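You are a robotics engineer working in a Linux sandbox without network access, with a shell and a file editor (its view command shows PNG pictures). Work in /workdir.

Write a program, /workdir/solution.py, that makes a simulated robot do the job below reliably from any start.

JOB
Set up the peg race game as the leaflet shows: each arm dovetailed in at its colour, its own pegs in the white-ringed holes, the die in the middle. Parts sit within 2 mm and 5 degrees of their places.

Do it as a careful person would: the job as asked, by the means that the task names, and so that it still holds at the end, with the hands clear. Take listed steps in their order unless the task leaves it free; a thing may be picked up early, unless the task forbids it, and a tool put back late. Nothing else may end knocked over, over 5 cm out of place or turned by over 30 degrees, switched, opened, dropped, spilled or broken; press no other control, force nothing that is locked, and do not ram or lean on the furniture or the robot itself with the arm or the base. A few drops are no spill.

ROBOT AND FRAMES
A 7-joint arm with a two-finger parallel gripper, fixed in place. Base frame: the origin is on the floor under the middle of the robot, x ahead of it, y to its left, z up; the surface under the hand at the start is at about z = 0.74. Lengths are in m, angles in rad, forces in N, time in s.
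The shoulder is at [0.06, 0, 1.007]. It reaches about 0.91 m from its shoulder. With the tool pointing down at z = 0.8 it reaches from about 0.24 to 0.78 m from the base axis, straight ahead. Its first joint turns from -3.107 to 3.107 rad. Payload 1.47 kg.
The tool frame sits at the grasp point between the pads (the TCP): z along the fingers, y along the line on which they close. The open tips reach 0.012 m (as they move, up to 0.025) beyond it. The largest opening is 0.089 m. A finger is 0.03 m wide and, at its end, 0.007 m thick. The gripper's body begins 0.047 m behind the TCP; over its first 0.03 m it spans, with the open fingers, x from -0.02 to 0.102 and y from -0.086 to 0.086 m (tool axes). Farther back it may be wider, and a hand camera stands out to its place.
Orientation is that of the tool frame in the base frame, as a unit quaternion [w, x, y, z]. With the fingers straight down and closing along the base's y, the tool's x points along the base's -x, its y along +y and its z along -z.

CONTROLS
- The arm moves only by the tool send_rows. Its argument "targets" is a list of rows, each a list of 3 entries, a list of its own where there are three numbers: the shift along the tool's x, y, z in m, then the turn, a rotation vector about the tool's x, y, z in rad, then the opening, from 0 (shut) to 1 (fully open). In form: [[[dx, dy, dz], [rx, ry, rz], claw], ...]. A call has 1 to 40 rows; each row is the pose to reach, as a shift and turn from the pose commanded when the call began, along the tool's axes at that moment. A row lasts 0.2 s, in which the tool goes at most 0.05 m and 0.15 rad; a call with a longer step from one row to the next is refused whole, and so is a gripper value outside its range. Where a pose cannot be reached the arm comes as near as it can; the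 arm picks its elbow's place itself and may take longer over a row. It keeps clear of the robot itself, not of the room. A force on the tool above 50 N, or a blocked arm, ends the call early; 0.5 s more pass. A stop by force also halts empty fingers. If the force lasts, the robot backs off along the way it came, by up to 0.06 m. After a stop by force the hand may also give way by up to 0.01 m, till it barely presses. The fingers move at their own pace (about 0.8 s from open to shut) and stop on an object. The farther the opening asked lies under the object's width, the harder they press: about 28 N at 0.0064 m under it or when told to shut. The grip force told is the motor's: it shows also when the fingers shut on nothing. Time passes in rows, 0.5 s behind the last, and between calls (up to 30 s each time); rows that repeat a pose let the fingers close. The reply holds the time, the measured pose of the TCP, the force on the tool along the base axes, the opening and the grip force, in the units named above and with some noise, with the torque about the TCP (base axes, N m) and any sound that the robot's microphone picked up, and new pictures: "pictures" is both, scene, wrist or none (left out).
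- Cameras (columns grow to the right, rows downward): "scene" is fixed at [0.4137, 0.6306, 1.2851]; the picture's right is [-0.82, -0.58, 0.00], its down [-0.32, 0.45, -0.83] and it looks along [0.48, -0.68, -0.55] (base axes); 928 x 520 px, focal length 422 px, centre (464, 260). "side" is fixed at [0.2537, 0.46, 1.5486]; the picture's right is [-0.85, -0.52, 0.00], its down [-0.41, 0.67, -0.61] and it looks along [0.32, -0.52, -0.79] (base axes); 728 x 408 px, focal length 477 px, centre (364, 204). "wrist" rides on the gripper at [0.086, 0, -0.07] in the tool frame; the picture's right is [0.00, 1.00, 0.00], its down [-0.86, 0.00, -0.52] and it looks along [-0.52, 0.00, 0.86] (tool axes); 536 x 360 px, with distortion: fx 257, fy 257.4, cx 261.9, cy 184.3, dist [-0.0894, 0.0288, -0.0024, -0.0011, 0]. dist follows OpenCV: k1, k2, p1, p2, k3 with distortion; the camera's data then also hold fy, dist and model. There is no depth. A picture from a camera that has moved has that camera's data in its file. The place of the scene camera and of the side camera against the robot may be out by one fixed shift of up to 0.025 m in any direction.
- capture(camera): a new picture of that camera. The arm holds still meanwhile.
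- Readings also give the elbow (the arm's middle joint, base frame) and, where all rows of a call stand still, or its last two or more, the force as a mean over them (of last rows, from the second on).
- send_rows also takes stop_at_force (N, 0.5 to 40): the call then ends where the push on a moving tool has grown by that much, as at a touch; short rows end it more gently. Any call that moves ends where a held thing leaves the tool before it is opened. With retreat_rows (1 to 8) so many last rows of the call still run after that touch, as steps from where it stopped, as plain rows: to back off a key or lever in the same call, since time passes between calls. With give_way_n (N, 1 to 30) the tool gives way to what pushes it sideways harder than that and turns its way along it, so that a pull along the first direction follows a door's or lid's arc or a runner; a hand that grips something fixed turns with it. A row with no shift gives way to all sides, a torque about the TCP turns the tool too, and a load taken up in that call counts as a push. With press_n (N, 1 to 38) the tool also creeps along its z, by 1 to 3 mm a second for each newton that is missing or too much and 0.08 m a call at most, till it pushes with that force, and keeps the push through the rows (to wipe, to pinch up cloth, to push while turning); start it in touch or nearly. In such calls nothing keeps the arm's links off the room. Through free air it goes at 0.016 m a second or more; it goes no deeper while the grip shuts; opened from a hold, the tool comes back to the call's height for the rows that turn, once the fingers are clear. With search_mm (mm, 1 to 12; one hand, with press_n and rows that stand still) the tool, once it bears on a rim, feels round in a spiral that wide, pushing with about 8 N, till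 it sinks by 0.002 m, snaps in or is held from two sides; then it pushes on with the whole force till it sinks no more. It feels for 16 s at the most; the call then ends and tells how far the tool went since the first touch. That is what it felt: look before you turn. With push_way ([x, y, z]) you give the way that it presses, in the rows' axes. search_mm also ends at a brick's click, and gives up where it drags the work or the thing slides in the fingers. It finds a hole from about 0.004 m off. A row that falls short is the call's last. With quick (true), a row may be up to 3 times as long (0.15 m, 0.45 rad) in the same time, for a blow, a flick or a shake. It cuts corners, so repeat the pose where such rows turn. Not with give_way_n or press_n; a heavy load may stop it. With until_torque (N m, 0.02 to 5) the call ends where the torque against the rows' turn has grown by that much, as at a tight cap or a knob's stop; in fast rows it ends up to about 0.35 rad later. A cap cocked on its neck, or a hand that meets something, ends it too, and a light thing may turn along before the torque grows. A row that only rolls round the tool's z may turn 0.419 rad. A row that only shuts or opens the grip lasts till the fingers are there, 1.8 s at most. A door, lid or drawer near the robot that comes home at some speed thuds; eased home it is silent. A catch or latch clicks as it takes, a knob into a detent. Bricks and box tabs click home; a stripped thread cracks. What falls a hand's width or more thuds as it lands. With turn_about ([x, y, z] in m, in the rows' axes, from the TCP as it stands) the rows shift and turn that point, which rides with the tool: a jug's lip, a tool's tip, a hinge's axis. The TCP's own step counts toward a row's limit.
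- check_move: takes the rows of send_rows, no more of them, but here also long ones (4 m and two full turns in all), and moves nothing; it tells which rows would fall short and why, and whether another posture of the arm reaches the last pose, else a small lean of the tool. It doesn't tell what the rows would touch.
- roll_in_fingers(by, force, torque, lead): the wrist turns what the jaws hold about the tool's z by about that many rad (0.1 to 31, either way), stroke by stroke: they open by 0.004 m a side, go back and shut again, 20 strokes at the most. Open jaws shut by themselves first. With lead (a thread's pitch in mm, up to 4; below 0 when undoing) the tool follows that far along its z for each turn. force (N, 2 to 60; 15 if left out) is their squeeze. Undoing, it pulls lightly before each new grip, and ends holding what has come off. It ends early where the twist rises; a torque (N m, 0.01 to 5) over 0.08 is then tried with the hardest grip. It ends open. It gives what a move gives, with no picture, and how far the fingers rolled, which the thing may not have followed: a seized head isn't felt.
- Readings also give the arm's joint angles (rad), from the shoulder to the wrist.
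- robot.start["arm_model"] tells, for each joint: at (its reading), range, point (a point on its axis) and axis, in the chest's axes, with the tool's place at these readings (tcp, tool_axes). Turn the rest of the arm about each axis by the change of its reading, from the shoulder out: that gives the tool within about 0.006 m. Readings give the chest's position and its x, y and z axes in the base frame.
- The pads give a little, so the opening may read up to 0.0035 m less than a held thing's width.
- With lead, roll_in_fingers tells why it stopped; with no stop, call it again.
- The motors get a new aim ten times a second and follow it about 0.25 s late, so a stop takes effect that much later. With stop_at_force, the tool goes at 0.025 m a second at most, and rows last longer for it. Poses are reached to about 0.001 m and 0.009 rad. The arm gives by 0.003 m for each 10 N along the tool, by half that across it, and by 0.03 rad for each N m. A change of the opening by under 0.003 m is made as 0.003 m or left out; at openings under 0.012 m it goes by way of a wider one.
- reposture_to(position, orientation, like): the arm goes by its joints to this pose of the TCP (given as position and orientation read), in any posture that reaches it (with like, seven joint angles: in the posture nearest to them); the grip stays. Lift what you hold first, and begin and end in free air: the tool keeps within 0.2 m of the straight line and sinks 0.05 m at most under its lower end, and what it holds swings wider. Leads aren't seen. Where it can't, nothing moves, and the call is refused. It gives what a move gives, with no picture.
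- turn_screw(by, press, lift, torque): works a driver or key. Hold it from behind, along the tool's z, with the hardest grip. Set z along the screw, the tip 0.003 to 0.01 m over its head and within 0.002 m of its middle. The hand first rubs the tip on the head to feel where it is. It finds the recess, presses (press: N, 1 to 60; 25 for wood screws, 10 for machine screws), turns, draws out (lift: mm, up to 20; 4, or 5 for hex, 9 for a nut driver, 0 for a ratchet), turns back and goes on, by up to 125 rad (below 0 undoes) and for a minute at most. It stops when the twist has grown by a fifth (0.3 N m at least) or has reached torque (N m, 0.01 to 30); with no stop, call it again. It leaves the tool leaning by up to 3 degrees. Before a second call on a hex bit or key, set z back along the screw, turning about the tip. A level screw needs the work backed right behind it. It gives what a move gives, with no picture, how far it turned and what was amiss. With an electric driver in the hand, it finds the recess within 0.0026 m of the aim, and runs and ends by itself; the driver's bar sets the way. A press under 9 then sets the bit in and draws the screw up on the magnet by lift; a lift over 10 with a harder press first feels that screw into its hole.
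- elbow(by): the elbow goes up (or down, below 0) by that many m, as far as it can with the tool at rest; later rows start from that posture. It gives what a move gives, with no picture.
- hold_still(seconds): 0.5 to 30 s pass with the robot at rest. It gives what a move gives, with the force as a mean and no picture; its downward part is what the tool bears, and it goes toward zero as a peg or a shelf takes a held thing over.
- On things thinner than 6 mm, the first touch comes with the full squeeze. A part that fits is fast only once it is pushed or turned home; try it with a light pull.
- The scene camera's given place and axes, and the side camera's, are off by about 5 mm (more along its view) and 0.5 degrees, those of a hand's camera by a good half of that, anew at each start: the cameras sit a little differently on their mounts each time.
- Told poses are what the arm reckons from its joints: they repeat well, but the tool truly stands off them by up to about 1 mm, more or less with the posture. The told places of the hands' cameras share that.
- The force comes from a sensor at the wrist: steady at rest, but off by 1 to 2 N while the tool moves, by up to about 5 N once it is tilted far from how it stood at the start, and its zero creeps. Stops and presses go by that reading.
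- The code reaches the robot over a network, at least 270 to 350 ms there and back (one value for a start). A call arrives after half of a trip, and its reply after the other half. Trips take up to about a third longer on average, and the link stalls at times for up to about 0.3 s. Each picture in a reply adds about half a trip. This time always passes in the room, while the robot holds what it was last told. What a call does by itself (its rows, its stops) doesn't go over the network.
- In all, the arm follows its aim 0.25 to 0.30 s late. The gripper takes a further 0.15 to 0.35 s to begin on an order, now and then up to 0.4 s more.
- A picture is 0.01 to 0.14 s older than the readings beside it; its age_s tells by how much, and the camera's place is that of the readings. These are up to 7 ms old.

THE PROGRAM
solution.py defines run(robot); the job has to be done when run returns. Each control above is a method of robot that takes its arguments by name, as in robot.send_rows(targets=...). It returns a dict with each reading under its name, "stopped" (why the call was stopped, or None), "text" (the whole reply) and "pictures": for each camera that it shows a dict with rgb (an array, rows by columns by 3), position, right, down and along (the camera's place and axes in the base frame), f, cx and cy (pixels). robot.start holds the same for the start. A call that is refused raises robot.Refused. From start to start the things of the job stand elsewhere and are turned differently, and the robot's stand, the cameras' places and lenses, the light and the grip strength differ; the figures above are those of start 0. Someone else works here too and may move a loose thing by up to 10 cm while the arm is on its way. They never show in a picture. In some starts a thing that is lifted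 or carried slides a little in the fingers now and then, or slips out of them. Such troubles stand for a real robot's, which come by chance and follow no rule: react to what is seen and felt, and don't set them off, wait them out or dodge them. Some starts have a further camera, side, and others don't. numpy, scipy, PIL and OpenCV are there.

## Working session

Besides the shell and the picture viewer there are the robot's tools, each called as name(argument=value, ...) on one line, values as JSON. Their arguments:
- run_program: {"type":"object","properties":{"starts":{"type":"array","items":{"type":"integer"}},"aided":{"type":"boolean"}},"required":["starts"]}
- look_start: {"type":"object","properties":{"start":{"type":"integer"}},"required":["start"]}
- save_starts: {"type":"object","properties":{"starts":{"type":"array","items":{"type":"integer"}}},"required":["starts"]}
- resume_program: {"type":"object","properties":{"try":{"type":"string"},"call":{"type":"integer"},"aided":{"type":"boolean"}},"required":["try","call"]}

Start 0 reads:
t: 0.0
position: [0.4179, -0.2957, 1.0564]
orientation: [0.0, 0.0, 1.0, 0.0]
contact_force: [0.0, 0.0, 0.0]
moment: [0.0, 0.0, 0.0]
opening: 0.0887
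finger_force: 0.1
joint angles: [-0.71, -0.052, 0.019, 1.843, 0.002, 1.351, 2.45]
elbow: [0.0891, -0.023, 1.302]
chest position: [-0.0, -0.0, 1.0068]
chest axes: [[1.0, 0.0, 0.0], [0.0, 1.0, 0.0], [0.0, 0.0, 1.0]]
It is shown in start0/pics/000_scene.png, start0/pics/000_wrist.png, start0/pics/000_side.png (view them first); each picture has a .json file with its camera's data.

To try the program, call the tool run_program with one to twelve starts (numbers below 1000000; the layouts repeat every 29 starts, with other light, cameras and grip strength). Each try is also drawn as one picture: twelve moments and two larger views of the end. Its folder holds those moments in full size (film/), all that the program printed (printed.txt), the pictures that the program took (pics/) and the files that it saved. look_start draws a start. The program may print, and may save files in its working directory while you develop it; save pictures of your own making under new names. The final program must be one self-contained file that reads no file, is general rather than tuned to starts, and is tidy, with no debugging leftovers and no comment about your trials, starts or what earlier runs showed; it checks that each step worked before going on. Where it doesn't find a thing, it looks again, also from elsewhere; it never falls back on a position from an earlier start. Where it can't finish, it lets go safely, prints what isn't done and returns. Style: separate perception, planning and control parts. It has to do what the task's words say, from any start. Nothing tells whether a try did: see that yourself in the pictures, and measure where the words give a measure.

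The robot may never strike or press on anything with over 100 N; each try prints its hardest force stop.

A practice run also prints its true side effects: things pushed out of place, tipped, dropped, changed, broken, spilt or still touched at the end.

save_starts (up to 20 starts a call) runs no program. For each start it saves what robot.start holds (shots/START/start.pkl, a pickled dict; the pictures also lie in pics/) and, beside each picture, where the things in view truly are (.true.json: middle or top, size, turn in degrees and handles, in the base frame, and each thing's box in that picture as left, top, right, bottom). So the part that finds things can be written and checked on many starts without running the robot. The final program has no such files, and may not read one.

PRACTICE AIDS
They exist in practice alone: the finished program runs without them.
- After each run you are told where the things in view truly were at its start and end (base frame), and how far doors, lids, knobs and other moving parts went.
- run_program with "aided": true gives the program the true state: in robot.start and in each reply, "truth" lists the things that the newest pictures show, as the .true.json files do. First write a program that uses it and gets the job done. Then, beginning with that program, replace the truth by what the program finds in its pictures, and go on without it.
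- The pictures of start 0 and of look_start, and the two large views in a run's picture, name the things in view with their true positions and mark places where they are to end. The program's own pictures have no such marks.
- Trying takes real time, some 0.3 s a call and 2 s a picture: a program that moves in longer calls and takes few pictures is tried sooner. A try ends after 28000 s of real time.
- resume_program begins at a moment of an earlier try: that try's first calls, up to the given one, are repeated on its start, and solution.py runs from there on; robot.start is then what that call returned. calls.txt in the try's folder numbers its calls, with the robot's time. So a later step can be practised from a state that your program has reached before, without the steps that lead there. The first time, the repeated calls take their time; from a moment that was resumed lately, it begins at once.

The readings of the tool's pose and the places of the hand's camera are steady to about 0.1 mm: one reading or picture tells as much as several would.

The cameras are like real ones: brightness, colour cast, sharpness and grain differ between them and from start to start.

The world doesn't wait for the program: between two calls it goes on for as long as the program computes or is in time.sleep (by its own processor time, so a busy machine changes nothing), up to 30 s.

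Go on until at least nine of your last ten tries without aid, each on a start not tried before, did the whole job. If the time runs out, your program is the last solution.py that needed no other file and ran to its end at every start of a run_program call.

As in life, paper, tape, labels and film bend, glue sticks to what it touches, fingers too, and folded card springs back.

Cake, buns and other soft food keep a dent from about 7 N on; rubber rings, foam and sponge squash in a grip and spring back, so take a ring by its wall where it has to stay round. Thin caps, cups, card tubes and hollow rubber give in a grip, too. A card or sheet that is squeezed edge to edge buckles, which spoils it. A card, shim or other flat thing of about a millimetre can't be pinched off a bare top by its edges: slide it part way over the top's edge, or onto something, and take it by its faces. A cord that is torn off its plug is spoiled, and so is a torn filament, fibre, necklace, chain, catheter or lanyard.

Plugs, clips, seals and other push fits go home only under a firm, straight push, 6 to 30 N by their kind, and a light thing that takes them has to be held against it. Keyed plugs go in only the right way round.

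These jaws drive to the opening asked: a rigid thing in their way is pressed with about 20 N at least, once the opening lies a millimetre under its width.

```bash
cd /workdir; ls -laR . | head -50; cat start0/pics/*.json; nproc; python3 -c "import cv2, numpy, scipy; print(cv2.__version__, numpy.__version__, scipy.__version__)"
```

```text
.:
total 16
drwxr-xr-x  4 agent agent 4096 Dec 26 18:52 .
drwxr-xr-x 22 root  root  4096 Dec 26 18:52 ..
drwxr-xr-x  2 agent agent 4096 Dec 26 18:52 pics
drwxr-xr-x  3 agent agent 4096 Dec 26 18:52 start0

./pics:
total 8
drwxr-xr-x 2 agent agent 4096 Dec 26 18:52 .
drwxr-xr-x 4 agent agent 4096 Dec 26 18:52 ..

./start0:
total 12
drwxr-xr-x 3 agent agent 4096 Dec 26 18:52 .
drwxr-xr-x 4 agent agent 4096 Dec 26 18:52 ..
drwxr-xr-x 2 agent agent 4096 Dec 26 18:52 pics

./start0/pics:
total 1480
drwxr-xr-x 2 agent agent   4096 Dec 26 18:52 .
drwxr-xr-x 3 agent agent   4096 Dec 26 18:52 ..
-rw-r--r-- 1 agent agent    197 Jan  1  1970 000_scene.json
-rw-r--r-- 1 agent agent 725582 Jan  1  1970 000_scene.png
-rw-r--r-- 1 agent agent    197 Jan  1  1970 000_side.json
-rw-r--r-- 1 agent agent 506209 Jan  1  1970 000_side.png
-rw-r--r-- 1 agent agent    278 Jan  1  1970 000_wrist.json
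-rw-r--r-- 1 agent agent 256420 Jan  1  1970 000_wrist.png
{"position": [0.4137, 0.6306, 1.2851], "right": [-0.8167, -0.577, 0.0], "down": [-0.3181, 0.4503, -0.8343], "along": [0.4814, -0.6814, -0.5513], "f": 421.5, "cx": 464.0, "cy": 260.0, "age_s": 0.12}{"position": [0.2537, 0.46, 1.5486], "right": [-0.8515, -0.5244, 0.0], "down": [-0.4136, 0.6715, -0.6149], "along": [0.3224, -0.5235, -0.7886], "f": 476.8, "cx": 364.0, "cy": 204.0, "age_s": 0.116}{"position": [0.3312, -0.2946, 1.1265], "right": [-0.0009, 1.0, -0.0008], "down": [0.8556, 0.0012, 0.5177], "along": [0.5177, -0.0002, -0.8556], "f": 257.0, "cx": 261.9, "cy": 184.3, "fy": 257.4, "dist": [-0.0894, 0.0288, -0.0024, -0.0011, 0], "model": "radial", "age_s": 0.123}2
4.12.0 2.3.5 1.16.1
```

View /workdir/start0/pics/000_scene.png

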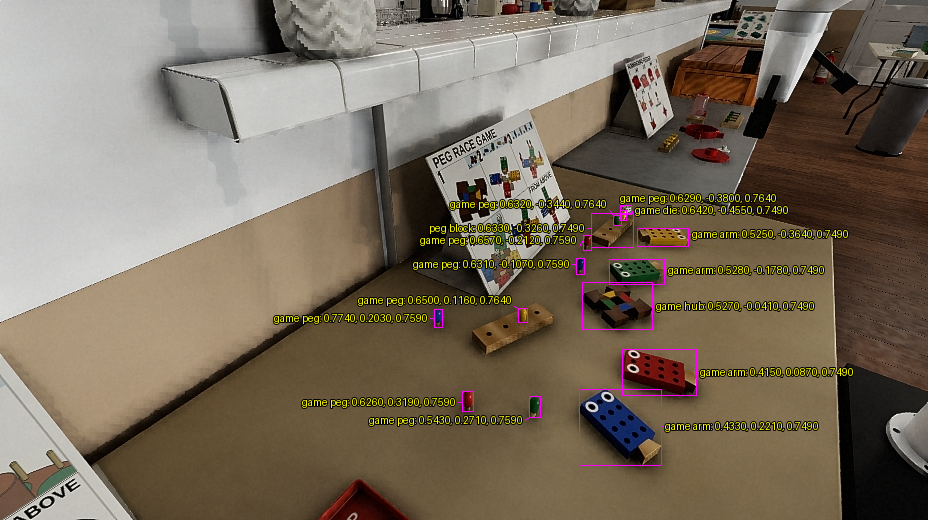

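View /workdir/start0/pics/000_wrist.png

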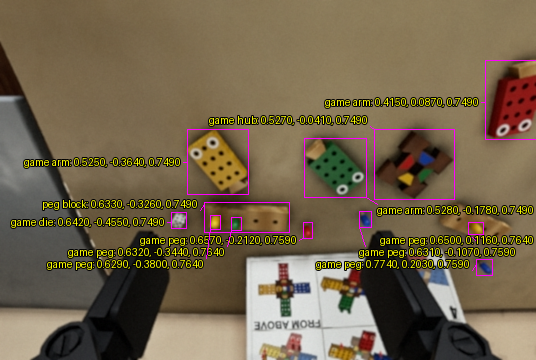

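View /workdir/start0/pics/000_side.png

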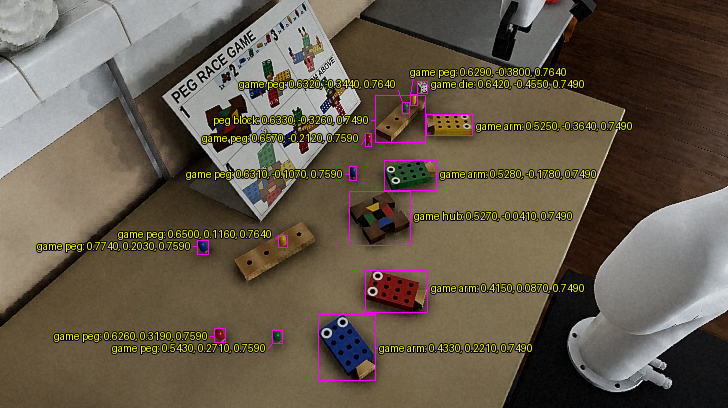

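save_starts(starts=[0,1,2,3,4,5,6,7,8,9,10,11,12,13,14,15,16,17,18,19])

```text
shots/0: start.pkl, pics/000_scene.true.json, pics/000_wrist.true.json, pics/000_side.true.json
shots/1: start.pkl, pics/000_scene.true.json, pics/000_wrist.true.json, pics/000_side.true.json
shots/2: start.pkl, pics/000_scene.true.json, pics/000_wrist.true.json, pics/000_side.true.json
shots/3: start.pkl, pics/000_scene.true.json, pics/000_wrist.true.json, pics/000_side.true.json
shots/4: start.pkl, pics/000_scene.true.json, pics/000_wrist.true.json, pics/000_side.true.json
shots/5: start.pkl, pics/000_scene.true.json, pics/000_wrist.true.json, pics/000_side.true.json
shots/6: start.pkl, pics/000_scene.true.json, pics/000_wrist.true.json, pics/000_side.true.json
shots/7: start.pkl, pics/000_scene.true.json, pics/000_wrist.true.json, pics/000_side.true.json
shots/8: start.pkl, pics/000_scene.true.json, pics/000_wrist.true.json, pics/000_side.true.json
shots/9: start.pkl, pics/000_scene.true.json, pics/000_wrist.true.json, pics/000_side.true.json
shots/10: start.pkl, pics/000_scene.true.json, pics/000_wrist.true.json, pics/000_side.true.json
shots/11: start.pkl, pics/000_scene.true.json, pics/000_wrist.true.json, pics/000_side.true.json
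shots/12: start.pkl, pics/000_scene.true.json, pics/000_wrist.true.json, pics/000_side.true.json
shots/13: start.pkl, pics/000_scene.true.json, pics/000_wrist.true.json, pics/000_side.true.json
shots/14: start.pkl, pics/000_scene.true.json, pics/000_wrist.true.json, pics/000_side.true.json
shots/15: start.pkl, pics/000_scene.true.json, pics/000_wrist.true.json, pics/000_side.true.json
shots/16: start.pkl, pics/000_scene.true.json, pics/000_wrist.true.json, pics/000_side.true.json
shots/17: start.pkl, pics/000_scene.true.json, pics/000_wrist.true.json, pics/000_side.true.json
shots/18: start.pkl, pics/000_scene.true.json, pics/000_wrist.true.json, pics/000_side.true.json
shots/19: start.pkl, pics/000_scene.true.json, pics/000_wrist.true.json, pics/000_side.true.json
```

look_start(start=1)

```text
t: 0.0
position: [0.3638, 0.1464, 0.9929]
orientation: [0.001, 0.0, 1.0, -0.001]
contact_force: [0.0, 0.0, 0.0]
moment: [0.0, 0.0, 0.0]
opening: 0.0887
finger_force: 0.0
joint angles: [1.107, -0.564, -0.55, 2.403, -0.3, 1.246, -2.414]
elbow: [0.031, -0.1179, 1.279]
chest position: [-0.0, -0.0, 1.007]
chest axes: [[1.0, 0.0, 0.0], [0.0, 1.0, 0.0], [0.0, 0.0, 1.0]]
pictures: runs/002_start1/pics/000_scene.png, runs/002_start1/pics/000_wrist.png, runs/002_start1/pics/000_side.png
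```

```bash
cd /workdir; ls -R shots/0 runs; cat shots/0/pics/000_scene.true.json; echo; python3 -c "
import pickle
s=pickle.load(open('shots/0/start.pkl','rb'))
for k,v in s.items():
    if k=='pictures':
        for c,p in v.items(): print(c,{a:(b if a!='rgb' else b.shape) for a,b in p.items()})
    else: print(k,v)
"
```

```text
runs:
002_start1

runs/002_start1:
pics

runs/002_start1/pics:
000_scene.json
000_scene.png
000_side.json
000_side.png
000_wrist.json
000_wrist.png

shots/0:
pics
start.pkl

shots/0/pics:
000_scene.json
000_scene.png
000_scene.true.json
000_side.json
000_side.png
000_side.true.json
000_wrist.json
000_wrist.png
000_wrist.true.json
{"time_s": 0.0, "things": [{"name": "game hub", "centre": [0.527, -0.041, 0.749], "size": [0.09, 0.09, 0.018], "yaw": -29.0, "tilt": 0, "foot_top_z": [0.74, 0.758], "box": [582, 282, 652, 329]}, {"name": "game arm", "centre": [0.415, 0.087, 0.749], "size": [0.052, 0.104, 0.018], "yaw": -76.0, "tilt": 0, "foot_top_z": [0.74, 0.758], "box": [622, 349, 696, 395]}, {"name": "game arm", "centre": [0.525, -0.364, 0.749], "size": [0.052, 0.104, 0.018], "yaw": 123.0, "tilt": 0, "foot_top_z": [0.74, 0.758], "box": [637, 228, 688, 246]}, {"name": "game arm", "centre": [0.528, -0.178, 0.749], "size": [0.052, 0.104, 0.018], "yaw": -43.0, "tilt": 0, "foot_top_z": [0.74, 0.758], "box": [609, 259, 664, 284]}, {"name": "game arm", "centre": [0.433, 0.221, 0.749], "size": [0.052, 0.104, 0.018], "yaw": -112.0, "tilt": 0, "foot_top_z": [0.74, 0.758], "box": [579, 389, 661, 465]}, {"name": "game peg", "centre": [0.543, 0.271, 0.759], "size": [0.015, 0.015, 0.038], "yaw": 71.0, "tilt": 0, "foot_top_z": [0.74, 0.778], "box": [529, 396, 540, 417]}, {"name": "game peg", "centre": [0.626, 0.319, 0.759], "size": [0.015, 0.015, 0.038], "yaw":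 120.0, "tilt": 0, "foot_top_z": [0.74, 0.778], "box": [462, 391, 473, 411]}, {"name": "game peg", "centre": [0.65, 0.116, 0.764], "size": [0.015, 0.015, 0.038], "yaw": -112.0, "tilt": 0, "foot_top_z": [0.745, 0.783], "box": [518, 308, 527, 322]}, {"name": "game peg", "centre": [0.774, 0.203, 0.759], "size": [0.015, 0.015, 0.038], "yaw": -136.0, "tilt": 0, "foot_top_z": [0.74, 0.778], "box": [434, 309, 442, 327]}, {"name": "game peg", "centre": [0.657, -0.212, 0.759], "size": [0.015, 0.015, 0.038], "yaw": -166.0, "tilt": 0, "foot_top_z": [0.74, 0.778], "box": [583, 235, 591, 250]}, {"name": "game peg", "centre": [0.631, -0.107, 0.759], "size": [0.015, 0.015, 0.038], "yaw": 139.0, "tilt": 0, "foot_top_z": [0.74, 0.778], "box": [576, 258, 584, 274]}, {"name": "game peg", "centre": [0.632, -0.344, 0.764], "size": [0.015, 0.015, 0.038], "yaw": -94.0, "tilt": 0, "foot_top_z": [0.745, 0.783], "box": [613, 215, 621, 225]}, {"name": "game peg", "centre": [0.629, -0.38, 0.764], "size": [0.015, 0.015, 0.038], "yaw": -94.0, "tilt": 0, "foot_top_z": [0.745, 0.783], "box": [620, 210, 626, 220]}, {"name": "game die", "centre": [0.642, -0.455, 0.749], "size": [0.019, 0.019, 0.019], "yaw": 57.0, "tilt": 0, "foot_top_z": [0.74, 0.759], "box": [620, 205, 631, 214]}, {"name": "peg block", "centre": [0.633, -0.326, 0.749], "size": [0.15, 0.045, 0.018], "yaw": -94.0, "tilt": 0, "foot_top_z": [0.74, 0.758], "box": [591, 213, 633, 247]}]}
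stopped None
text t: 0.0
position: [0.4179, -0.2957, 1.0564]
orientation: [0.0, 0.0, 1.0, 0.0]
contact_force: [0.0, 0.0, 0.0]
moment: [0.0, 0.0, 0.0]
opening: 0.0887
finger_force: 0.1
joint angles: [-0.71, -0.052, 0.019, 1.843, 0.002, 1.351, 2.45]
elbow: [0.0891, -0.023, 1.302]
chest position: [-0.0, -0.0, 1.0068]
chest axes: [[1.0, 0.0, 0.0], [0.0, 1.0, 0.0], [0.0, 0.0, 1.0]]
t 0.0
position [0.4179, -0.2957, 1.0564]
orientation [0.0, 0.0, 1.0, 0.0]
contact_force [0.0, 0.0, 0.0]
moment [0.0, 0.0, 0.0]
opening 0.0887
finger_force 0.1
joint angles [-0.71, -0.052, 0.019, 1.843, 0.002, 1.351, 2.45]
elbow [0.0891, -0.023, 1.302]
chest position [-0.0, -0.0, 1.0068]
chest axes [[1.0, 0.0, 0.0], [0.0, 1.0, 0.0], [0.0, 0.0, 1.0]]
scene {'position': array([0.4137, 0.6306, 1.2851]), 'right': array([-0.8167, -0.577 ,  0.    ]), 'down': array([-0.3181,  0.4503, -0.8343]), 'along': array([ 0.4814, -0.6814, -0.5513]), 'f': 421.5, 'cx': 464.0, 'cy': 260.0, 'age_s': 0.12, 'rgb': (520, 928, 3)}
wrist {'position': array([ 0.3312, -0.2946,  1.1265]), 'right': array([-9.e-04,  1.e+00, -8.e-04]), 'down': array([0.8556, 0.0012, 0.5177]), 'along': array([ 5.177e-01, -2.000e-04, -8.556e-01]), 'f': 257.0, 'cx': 261.9, 'cy': 184.3, 'fy': 257.4, 'dist': array([-0.0894,  0.0288, -0.0024, -0.0011,  0.    ]), 'model': 'radial', 'age_s': 0.123, 'rgb': (360, 536, 3)}
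side {'position': array([0.2537, 0.46  , 1.5486]), 'right': array([-0.8515, -0.5244,  0.    ]), 'down': array([-0.4136,  0.6715, -0.6149]), 'along': array([ 0.3224, -0.5235, -0.7886]), 'f': 476.8, 'cx': 364.0, 'cy': 204.0, 'age_s': 0.116, 'rgb': (408, 728, 3)}
arm_model {'at': [-0.7107, -0.05236, 0.01955, 1.84289, 0.00087, 1.35141, 2.45027], 'range': [[-3.05433, 3.05433], [-2.02458, 2.05949], [-3.05433, 3.05433], [-0.05236, 3.15905], [-3.05433, 3.05433], [-1.65806, 3.10669], [-3.05433, 3.05433]], 'point': [[0.06, 0.0, 0.0], [0.06, 0.0, 0.0], [0.0484, 0.01, 0.2926], [0.0888, -0.0234, 0.2953], [0.3593, -0.2473, 0.2963], [0.3593, -0.2473, 0.2963], [0.4178, -0.2957, 0.1992]], 'axis': [[0.0, 0.0, 1.0], [0.6524, 0.7579, 0.0], [-0.0396, 0.0341, 0.9986], [0.6375, 0.7704, -0.001], [0.7518, -0.6223, -0.2181], [0.6377, 0.7703, -0.0001], [-0.0005, 0.0002, -1.0]], 'slides': [False, False, False, False, False, False, False], 'tcp': [0.4178, -0.2957, 0.0494], 'tool_axes': [[-1.0, 0.0001, 0.0005], [0.0001, 1.0, 0.0002], [-0.0005, 0.0002, -1.0]]}
```

View /workdir/runs/002_start1/pics/000_scene.png

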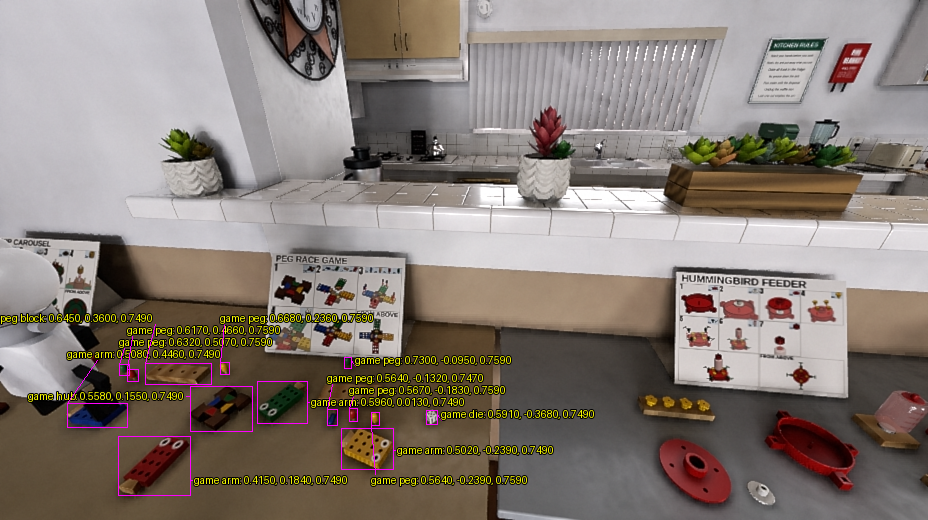

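View /workdir/runs/002_start1/pics/000_side.png

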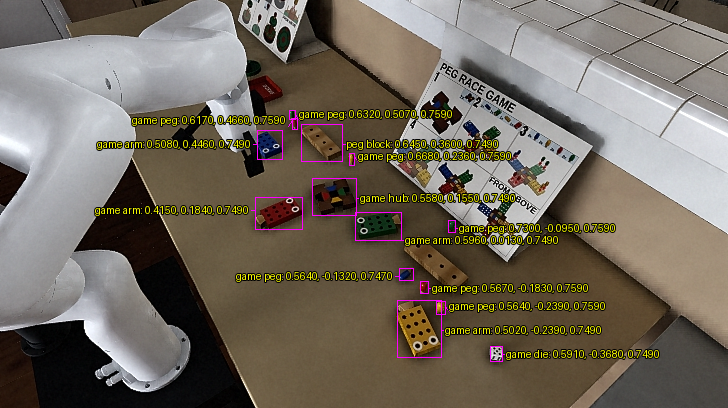

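View /workdir/runs/002_start1/pics/000_wrist.png

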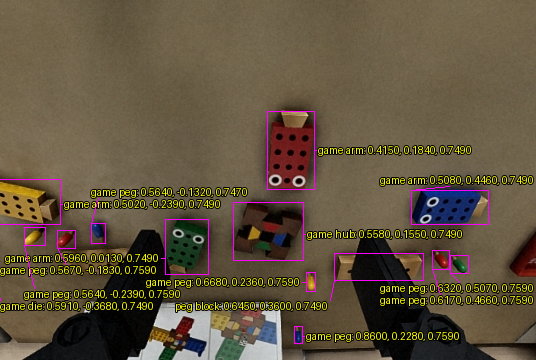

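```bash
cd /workdir; cat > tab.py <<'E'
import json,glob,pickle,sys,os
import numpy as np
def things(s):
    out={}
    for f in glob.glob(f'shots/{s}/pics/*.true.json'):
        for t in json.load(open(f))['things']:
            out[(t['name'],tuple(t['centre']))]=t
    return list(out.values())
if __name__=='__main__':
  for s in sorted(int(x) for x in os.listdir('shots')):
    st=pickle.load(open(f'shots/{s}/start.pkl','rb'))
    print('==',s,st['position'],list(st['pictures']),st['chest position'],st['joint angles'])
    for t in sorted(things(s),key=lambda t:t['name']):
        print('   ',t['name'],t['centre'],t['size'] if t['name'] not in('game peg','game arm','game hub','peg block') or s==0 else '',t['yaw'],t['tilt'] or '', 'r=%.2f'%np.hypot(*t['centre'][:2]), {k:v for k,v in t.items() if k not in('name','centre','size','yaw','tilt','foot_top_z','box')} or '')
E
python3 tab.py | head -230
```

```text
== 0 [0.4179, -0.2957, 1.0564] ['scene', 'wrist', 'side'] [-0.0, -0.0, 1.0068] [-0.71, -0.052, 0.019, 1.843, 0.002, 1.351, 2.45]
    game arm [0.415, 0.087, 0.749] [0.052, 0.104, 0.018] -76.0  r=0.42 
    game arm [0.525, -0.364, 0.749] [0.052, 0.104, 0.018] 123.0  r=0.64 
    game arm [0.528, -0.178, 0.749] [0.052, 0.104, 0.018] -43.0  r=0.56 
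    game arm [0.433, 0.221, 0.749] [0.052, 0.104, 0.018] -112.0  r=0.49 
    game die [0.642, -0.455, 0.749] [0.019, 0.019, 0.019] 57.0  r=0.79 
    game hub [0.527, -0.041, 0.749] [0.09, 0.09, 0.018] -29.0  r=0.53 
    game peg [0.543, 0.271, 0.759] [0.015, 0.015, 0.038] 71.0  r=0.61 
    game peg [0.626, 0.319, 0.759] [0.015, 0.015, 0.038] 120.0  r=0.70 
    game peg [0.65, 0.116, 0.764] [0.015, 0.015, 0.038] -112.0  r=0.66 
    game peg [0.774, 0.203, 0.759] [0.015, 0.015, 0.038] -136.0  r=0.80 
    game peg [0.657, -0.212, 0.759] [0.015, 0.015, 0.038] -166.0  r=0.69 
    game peg [0.631, -0.107, 0.759] [0.015, 0.015, 0.038] 139.0  r=0.64 
    game peg [0.632, -0.344, 0.764] [0.015, 0.015, 0.038] -94.0  r=0.72 
    game peg [0.629, -0.38, 0.764] [0.015, 0.015, 0.038] -94.0  r=0.73 
    peg block [0.633, -0.326, 0.749] [0.15, 0.045, 0.018] -94.0  r=0.71 
== 1 [0.3638, 0.1464, 0.9929] ['scene', 'wrist', 'side'] [-0.0, -0.0, 1.007] [1.107, -0.564, -0.55, 2.403, -0.3, 1.246, -2.414]
    game arm [0.415, 0.184, 0.749]  -93.0  r=0.45 
    game arm [0.502, -0.239, 0.749]  165.0  r=0.56 
    game arm [0.596, 0.013, 0.749]  68.0  r=0.60 
    game arm [0.508, 0.446, 0.749]  -179.0  r=0.68 
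    game die [0.591, -0.368, 0.749] [0.019, 0.019, 0.019] -134.0  r=0.70 
    game hub [0.558, 0.155, 0.749]  -107.0  r=0.58 
    game peg [0.632, 0.507, 0.759]  -83.0  r=0.81 
    game peg [0.617, 0.466, 0.759]  -41.0  r=0.77 
    game peg [0.668, 0.236, 0.759]  149.0  r=0.71 
    game peg [0.86, 0.228, 0.759]  133.0  r=0.89 
    game peg [0.567, -0.183, 0.759]  16.0  r=0.60 
    game peg [0.564, -0.132, 0.747]  89.0 93 r=0.58 
    game peg [0.73, -0.095, 0.759]  -21.0  r=0.74 
    game peg [0.564, -0.239, 0.759]  -5.0  r=0.61 
    peg block [0.645, 0.36, 0.749]  -90.0  r=0.74 
== 2 [0.3016, -0.3558, 0.9905] ['scene', 'wrist', 'side'] [-0.0, 0.0002, 1.007] [-0.939, -0.147, -0.033, 2.133, -0.007, 1.155, 2.171]
    game arm [0.507, 0.14, 0.749]  -118.0  r=0.53 
    game arm [0.436, -0.4, 0.749]  94.0  r=0.59 
    game arm [0.45, -0.236, 0.749]  72.0  r=0.51 
    game arm [0.651, 0.315, 0.749]  121.0  r=0.72 
    game die [0.51, -0.538, 0.749] [0.019, 0.019, 0.019] -4.0  r=0.74 
    game hub [0.557, -0.028, 0.749]  -145.0  r=0.56 
    game peg [0.871, 0.177, 0.759]  40.0  r=0.89 
    game peg [0.86, 0.126, 0.759]  68.0  r=0.87 
    game peg [0.694, 0.146, 0.764]  -92.0  r=0.71 
    game peg [0.677, 0.04, 0.759]  -109.0  r=0.68 
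    game peg [0.653, -0.355, 0.759]  108.0  r=0.74 
    game peg [0.708, -0.26, 0.764]  -91.0  r=0.75 
    game peg [0.695, -0.401, 0.759]  90.0  r=0.80 
    game peg [0.653, -0.287, 0.759]  -174.0  r=0.71 
== 3 [0.3683, -0.1403, 1.0885] ['scene', 'wrist', 'side'] [0.0001, -0.0001, 1.007] [-0.567, -0.471, 0.105, 2.138, 0.049, 1.475, 2.663]
    game arm [0.501, -0.193, 0.749]  -171.0  r=0.54 
    game arm [0.16, -0.461, 0.749]  -11.0  r=0.49 
    game arm [0.244, -0.367, 0.749]  -151.0  r=0.44 
    game arm [0.631, -0.059, 0.749]  -101.0  r=0.63 
    game die [0.265, -0.62, 0.749] [0.019, 0.019, 0.019] 12.0  r=0.67 
    game hub [0.441, -0.341, 0.749]  -96.0  r=0.56 
    game peg [0.876, -0.233, 0.759]  24.0  r=0.91 
    game peg [0.824, -0.231, 0.759]  -80.0  r=0.86 
    game peg [0.633, -0.284, 0.759]  93.0  r=0.69 
    game peg [0.674, -0.25, 0.759]  -45.0  r=0.72 
    game peg [0.363, -0.449, 0.759]  -90.0  r=0.58 
    game peg [0.291, -0.577, 0.759]  120.0  r=0.65 
    game peg [0.432, -0.632, 0.759]  -175.0  r=0.77 
    game peg [0.325, -0.635, 0.759]  -34.0  r=0.71 
== 4 [0.3937, 0.1555, 1.0077] ['scene', 'wrist', 'side'] [-0.0, -0.0001, 1.007] [1.171, -0.466, -0.623, 2.281, -0.279, 1.26, -2.452]
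    game arm [0.478, 0.096, 0.749]  35.0  r=0.49 
    game arm [0.375, -0.369, 0.749]  -157.0  r=0.53 
    game arm [0.496, -0.201, 0.749]  61.0  r=0.54 
    game arm [0.46, 0.249, 0.749]  24.0  r=0.52 
    game die [0.635, -0.47, 0.749] [0.019, 0.019, 0.019] 151.0  r=0.79 
    game hub [0.597, -0.062, 0.749]  41.0  r=0.60 
    game peg [0.597, 0.227, 0.759]  -95.0  r=0.64 
    game peg [0.694, 0.102, 0.759]  -169.0  r=0.70 
    game peg [0.593, 0.098, 0.759]  -18.0  r=0.60 
    game peg [0.699, 0.018, 0.759]  173.0  r=0.70 
    game peg [0.488, -0.283, 0.759]  -21.0  r=0.56 
    game peg [0.612, -0.198, 0.759]  -147.0  r=0.64 
    game peg [0.562, -0.312, 0.759]  179.0  r=0.64 
    game peg [0.772, -0.42, 0.759]  174.0  r=0.88 
    peg block [0.645, 0.21, 0.749]  -90.0  r=0.68 
== 5 [0.1744, -0.4001, 1.0698] ['scene', 'wrist', 'side'] [0.0, -0.0, 1.0068] [-1.272, -0.213, -0.017, 1.972, -0.003, 1.382, 1.855]
    game arm [0.565, -0.071, 0.749]  -124.0  r=0.57 
    game arm [0.229, -0.46, 0.749]  -133.0  r=0.51 
    game arm [0.268, -0.369, 0.749]  -162.0  r=0.46 
    game arm [0.68, -0.011, 0.749]  27.0  r=0.68 
    game die [0.306, -0.59, 0.749] [0.019, 0.019, 0.019] -140.0  r=0.66 
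    game hub [0.439, -0.359, 0.749]  -65.0  r=0.57 
    game peg [0.874, -0.177, 0.759]  71.0  r=0.89 
    game peg [0.612, -0.229, 0.759]  96.0  r=0.65 
    game peg [0.741, -0.3, 0.748]  52.0 81 r=0.80 
    game peg [0.633, -0.363, 0.759]  94.0  r=0.73 
    game peg [0.498, -0.45, 0.759]  -94.0  r=0.67 
    game peg [0.431, -0.528, 0.764]  -136.0  r=0.68 
    game peg [0.423, -0.637, 0.759]  80.0  r=0.76 
    game peg [0.355, -0.66, 0.759]  71.0  r=0.75 
    peg block [0.418, -0.54, 0.749]  -136.0  r=0.68 
== 6 [0.4359, 0.1122, 0.9986] ['scene', 'wrist', 'side'] [0.0, 0.0001, 1.007] [1.599, -0.682, -1.045, 2.199, -0.59, 1.37, -2.339]
    game arm [0.48, 0.128, 0.749]  27.0  r=0.50 
    game arm [0.447, -0.303, 0.749]  -105.0  r=0.54 
    game arm [0.544, -0.109, 0.749]  -4.0  r=0.55 
    game arm [0.399, 0.293, 0.749]  50.0  r=0.50 
    game die [0.565, -0.36, 0.749] [0.019, 0.019, 0.019] 45.0  r=0.67 
    game hub [0.62, 0.011, 0.749]  90.0  r=0.62 
    game peg [0.753, 0.238, 0.759]  177.0  r=0.79 
    game peg [0.607, 0.27, 0.759]  -177.0  r=0.66 
    game peg [0.642, 0.158, 0.759]  -179.0  r=0.66 
    game peg [0.709, 0.287, 0.759]  149.0  r=0.76 
    game peg [0.671, -0.162, 0.759]  -123.0  r=0.69 
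    game peg [0.724, -0.216, 0.759]  -128.0  r=0.76 
    game peg [0.626, -0.384, 0.759]  53.0  r=0.73 
    game peg [0.807, -0.344, 0.759]  -168.0  r=0.88 
    peg block [0.645, 0.26, 0.749]  -90.0  r=0.70 
== 7 [0.4676, 0.0361, 1.0421] ['scene', 'wrist', 'side'] [-0.0001, 0.0001, 1.007] [1.51, -0.688, -1.068, 2.035, -0.593, 1.499, -2.538]
    game arm [0.458, 0.214, 0.749]  176.0  r=0.51 
    game arm [0.483, -0.242, 0.749]  -149.0  r=0.54 
    game arm [0.463, 0.01, 0.749]  -27.0  r=0.46 
    game arm [0.521, 0.418, 0.749]  -104.0  r=0.67 
    game die [0.601, -0.353, 0.749] [0.019, 0.019, 0.019] 147.0  r=0.70 
    game hub [0.604, 0.113, 0.749]  -109.0  r=0.61 
    game peg [0.558, 0.357, 0.759]  -3.0  r=0.66 
    game peg [0.58, 0.209, 0.759]  -24.0  r=0.62 
    game peg [0.671, 0.22, 0.759]  109.0  r=0.71 
    game peg [0.569, 0.249, 0.759]  -68.0  r=0.62 
    game peg [0.509, -0.079, 0.759]  75.0  r=0.52 
    game peg [0.676, -0.065, 0.759]  -59.0  r=0.68 
    game peg [0.473, -0.129, 0.759]  -32.0  r=0.49 
    game peg [0.764, -0.214, 0.759]  -71.0  r=0.79 
    peg block [0.645, -0.23, 0.749]  -90.0  r=0.68 
    peg block [0.645, 0.31, 0.749]  -90.0  r=0.72 
== 8 [0.3827, -0.0834, 1.089] ['scene', 'wrist', 'side'] [0.0001, -0.0001, 1.0071] [-1.571, -0.897, 0.792, 2.101, 0.599, 1.73, 2.244]
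    game arm [0.436, 0.197, 0.749]  -98.0  r=0.48 
    game arm [0.421, -0.259, 0.749]  -4.0  r=0.49 
    game arm [0.542, -0.068, 0.749]  -5.0  r=0.55 
    game arm [0.422, 0.302, 0.749]  -141.0  r=0.52 
    game die [0.553, -0.485, 0.749] [0.019, 0.019, 0.019] -35.0  r=0.74 
    game hub [0.582, 0.091, 0.749]  179.0  r=0.59 
    game peg [0.673, 0.359, 0.747]  -17.0 93 r=0.76 
    game peg [0.562, 0.268, 0.759]  122.0  r=0.62 
    game peg [0.781, 0.285, 0.759]  170.0  r=0.83 
    game peg [0.72, 0.247, 0.759]  152.0  r=0.76 
    game peg [0.549, -0.281, 0.759]  116.0  r=0.62 
    game peg [0.637, -0.166, 0.759]  -95.0  r=0.66 
    game peg [0.598, -0.374, 0.759]  25.0  r=0.71 
    game peg [0.561, -0.328, 0.759]  75.0  r=0.65 
== 9 [0.3724, -0.118, 1.0854] ['scene', 'wrist', 'side'] [0.0001, -0.0001, 1.007] [-0.511, -0.49, 0.112, 2.161, 0.054, 1.468, 2.724]
    game arm [0.434, 0.244, 0.749]  -39.0  r=0.50 
    game arm [0.369, -0.205, 0.749]  173.0  r=0.42 
    game arm [0.356, -0.045, 0.749]  34.0  r=0.36 
    game arm [0.462, 0.365, 0.749]  -70.0  r=0.59 
    game die [0.575, -0.219, 0.749] [0.019, 0.019, 0.019] 9.0  r=0.62 
    game hub [0.607, 0.006, 0.749]  -58.0  r=0.61 
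    game peg [0.73, 0.371, 0.759]  -117.0  r=0.82 
    game peg [0.502, 0.493, 0.759]  149.0  r=0.70 
    game peg [0.604, 0.321, 0.759]  158.0  r=0.68 
    game peg [0.772, 0.349, 0.759]  161.0  r=0.85 
    game peg [0.546, -0.099, 0.759]  -38.0  r=0.55 
    game peg [0.729, -0.027, 0.759]  90.0  r=0.73 
    game peg [0.528, -0.168, 0.759]  -149.0  r=0.55 
    game peg [0.636, -0.279, 0.759]  -84.0  r=0.69 
    peg block [0.645, -0.18, 0.749]  -90.0  r=0.67 
== 10 [0.4576, -0.0694, 1.082] ['scene', 'wrist', 'side'] [0.0001, 0.0001, 1.0069] [-1.682, -0.763, 1.025, 1.925, 0.634, 1.66, 2.393]
    game arm [0.609, 0.211, 0.749]  -34.0  r=0.64 
    game arm [0.436, -0.206, 0.749]  -86.0  r=0.48 
    game arm [0.479, -0.098, 0.749]  10.0  r=0.49 
    game arm [0.427, 0.451, 0.749]  -79.0  r=0.62 
    game die [0.528, -0.305, 0.749] [0.019, 0.019, 0.019] 18.0  r=0.61 
    game hub [0.528, 0.053, 0.749]  44.0  r=0.53 
    game peg [0.698, 0.304, 0.759]  176.0  r=0.76 
    game peg [0.702, 0.343, 0.759]  -100.0  r=0.78 
    game peg [0.703, 0.259, 0.759]  88.0  r=0.75 
    game peg [0.568, 0.345, 0.759]  -33.0  r=0.66 
    game peg [0.558, -0.087, 0.759]  -44.0  r=0.56 
    game peg [0.606, -0.058, 0.759]  -32.0  r=0.61 
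    game peg [0.734, -0.222, 0.759]  14.0  r=0.77 
    game peg [0.709, -0.116, 0.759]  104.0  r=0.72 
    peg block [0.645, -0.18, 0.749]  -90.0  r=0.67 
== 11 [0.4279, 0.3192, 1.0006] ['scene', 'wrist', 'side'] [0.0001, -0.0001, 1.0072] [0.667, 0.038, 0.047, 1.899, 0.0, 1.204, -2.426]
    game arm [0.501, 0.366, 0.749]  -94.0  r=0.62 
    game arm [0.364, -0.153, 0.749]  -122.0  r=0.39 
    game arm [0.48, -0.015, 0.749]  -26.0  r=0.48 
    game arm [0.433, 0.52, 0.749]  27.0  r=0.68 
    game die [0.652, -0.264, 0.749] [0.019, 0.019, 0.019] -50.0  r=0.70 
    game hub [0.538, 0.166, 0.749]  -47.0  r=0.56 
    game peg [0.574, 0.541, 0.759]  21.0  r=0.79 
    game peg [0.756, 0.443, 0.759]  -161.0  r=0.88 
    game peg [0.608, 0.284, 0.759]  120.0  r=0.67 
    game peg [0.676, 0.292, 0.759]  120.0  r=0.74 
    game peg [0.554, -0.022, 0.759]  108.0  r=0.55 
    game peg [0.642, -0.015, 0.759]  -26.0  r=0.64 
    game peg [0.592, -0.086, 0.759]  -154.0  r=0.60 
    game peg [0.568, -0.192, 0.759]  53.0  r=0.60 
    peg block [0.645, 0.41, 0.749]  -90.0  r=0.76 
== 12 [0.4541, -0.2808, 1.0071] ['scene', 'wrist', 'side'] [-0.0001, 0.0001, 1.007] [-0.564, 0.024, -0.058, 1.897, 0.003, 1.22, 2.52]
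    game arm [0.44, 0.097, 0.749]  -28.0  r=0.45 
    game arm [0.506, -0.386, 0.749]  -109.0  r=0.64 
    game arm [0.53, -0.207, 0.749]  -76.0  r=0.57 
    game arm [0.548, 0.227, 0.749]  2.0  r=0.59 
    game die [0.645, -0.522, 0.749] [0.019, 0.019, 0.019] 40.0  r=0.83 
    game hub [0.629, -0.087, 0.749]  144.0  r=0.63 
    game peg [0.747, 0.25, 0.759]  127.0  r=0.79 
    game peg [0.6, 0.314, 0.759]  158.0  r=0.68 
    game peg [0.711, 0.06, 0.759]  156.0  r=0.71 
    game peg [0.731, -0.013, 0.759]  176.0  r=0.73 
    game peg [0.722, -0.244, 0.747]  -103.0 93 r=0.76 
    game peg [0.664, -0.192, 0.759]  96.0  r=0.69 
    game peg [0.729, -0.386, 0.759]  -173.0  r=0.82 
    game peg [0.716, -0.295, 0.759]  -20.0  r=0.77 
    peg block [0.67, -0.301, 0.749]  -89.0  r=0.73 
== 13 [0.4257, -0.3222, 1.022] ['scene', 'wrist', 'side'] [-0.0002, 0.0001, 1.0071] [-0.815, 0.031, 0.093, 1.847, -0.002, 1.264, 2.419]
    game arm [0.596, 0.121, 0.749]  -48.0  r=0.61 
    game arm [0.375, -0.211, 0.749]  169.0  r=0.43 
    game arm [0.384, -0.028, 0.749]  3.0  r=0.39 
    game arm [0.54, 0.365, 0.749]  -97.0  r=0.65 
    game die [0.465, -0.376, 0.749] [0.019, 0.019, 0.019] -102.0  r=0.60 
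    game hub [0.457, 0.231, 0.749]  147.0  r=0.51 
    game peg [0.636, 0.452, 0.759]  -109.0  r=0.78 
    game peg [0.598, 0.456, 0.759]  109.0  r=0.75 
    game peg [0.693, 0.268, 0.759]  145.0  r=0.74 
    game peg [0.698, 0.21, 0.759]  -87.0  r=0.73 
    game peg [0.722, -0.126, 0.759]  -46.0  r=0.73 
    game peg [0.63, -0.203, 0.764]  -95.0  r=0.66 
    game peg [0.614, -0.108, 0.759]  -83.0  r=0.62 
    game peg [0.791, -0.306, 0.759]  -78.0  r=0.85 
    peg block [0.629, -0.221, 0.749]  -95.0  r=0.67 
== 14 [0.3879, 0.0515, 1.0869] ['scene', 'wrist', 'side'] [0.0, -0.0001, 1.007] [1.354, -0.82, -0.757, 2.122, -0.529, 1.667, -2.416]
    game arm [0.501, 0.192, 0.749]  -64.0  r=0.54 
    game arm [0.401, -0.247, 0.749]  -65.0  r=0.47 
    game arm [0.539, -0.197, 0.749]  -52.0  r=0.57 
    game arm [0.544, 0.315, 0.749]  -109.0  r=0.63 
    game die [0.686, -0.38, 0.749] [0.019, 0.019, 0.019] -73.0  r=0.78 
    game hub [0.471, 0.04, 0.749]  -59.0  r=0.47 
    game peg [0.676, 0.356, 0.759]  100.0  r=0.76 Exception ignored on flushing sys.stdout:
BrokenPipeError: [Errno 32] Broken pipe
```

save_starts(starts=[20,21,22,23,24,25,26,27,28,29,30,31,32,33,34,35,36,37,38,39])

```text
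shots/20: start.pkl, pics/000_scene.true.json, pics/000_wrist.true.json, pics/000_side.true.json
shots/21: start.pkl, pics/000_scene.true.json, pics/000_wrist.true.json, pics/000_side.true.json
shots/22: start.pkl, pics/000_scene.true.json, pics/000_wrist.true.json, pics/000_side.true.json
shots/23: start.pkl, pics/000_scene.true.json, pics/000_wrist.true.json, pics/000_side.true.json
shots/24: start.pkl, pics/000_scene.true.json, pics/000_wrist.true.json, pics/000_side.true.json
shots/25: start.pkl, pics/000_scene.true.json, pics/000_wrist.true.json, pics/000_side.true.json
shots/26: start.pkl, pics/000_scene.true.json, pics/000_wrist.true.json, pics/000_side.true.json
shots/27: start.pkl, pics/000_scene.true.json, pics/000_wrist.true.json, pics/000_side.true.json
shots/28: start.pkl, pics/000_scene.true.json, pics/000_wrist.true.json, pics/000_side.true.json
shots/29: start.pkl, pics/000_scene.true.json, pics/000_wrist.true.json, pics/000_side.true.json
shots/30: start.pkl, pics/000_scene.true.json, pics/000_wrist.true.json, pics/000_side.true.json
shots/31: start.pkl, pics/000_scene.true.json, pics/000_wrist.true.json, pics/000_side.true.json
shots/32: start.pkl, pics/000_scene.true.json, pics/000_wrist.true.json, pics/000_side.true.json
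shots/33: start.pkl, pics/000_scene.true.json, pics/000_wrist.true.json, pics/000_side.true.json
shots/34: start.pkl, pics/000_scene.true.json, pics/000_wrist.true.json, pics/000_side.true.json
shots/35: start.pkl, pics/000_scene.true.json, pics/000_wrist.true.json, pics/000_side.true.json
shots/36: start.pkl, pics/000_scene.true.json, pics/000_wrist.true.json, pics/000_side.true.json
shots/37: start.pkl, pics/000_scene.true.json, pics/000_wrist.true.json, pics/000_side.true.json
shots/38: start.pkl, pics/000_scene.true.json, pics/000_wrist.true.json, pics/000_side.true.json
shots/39: start.pkl, pics/000_scene.true.json, pics/000_wrist.true.json, pics/000_side.true.json
```

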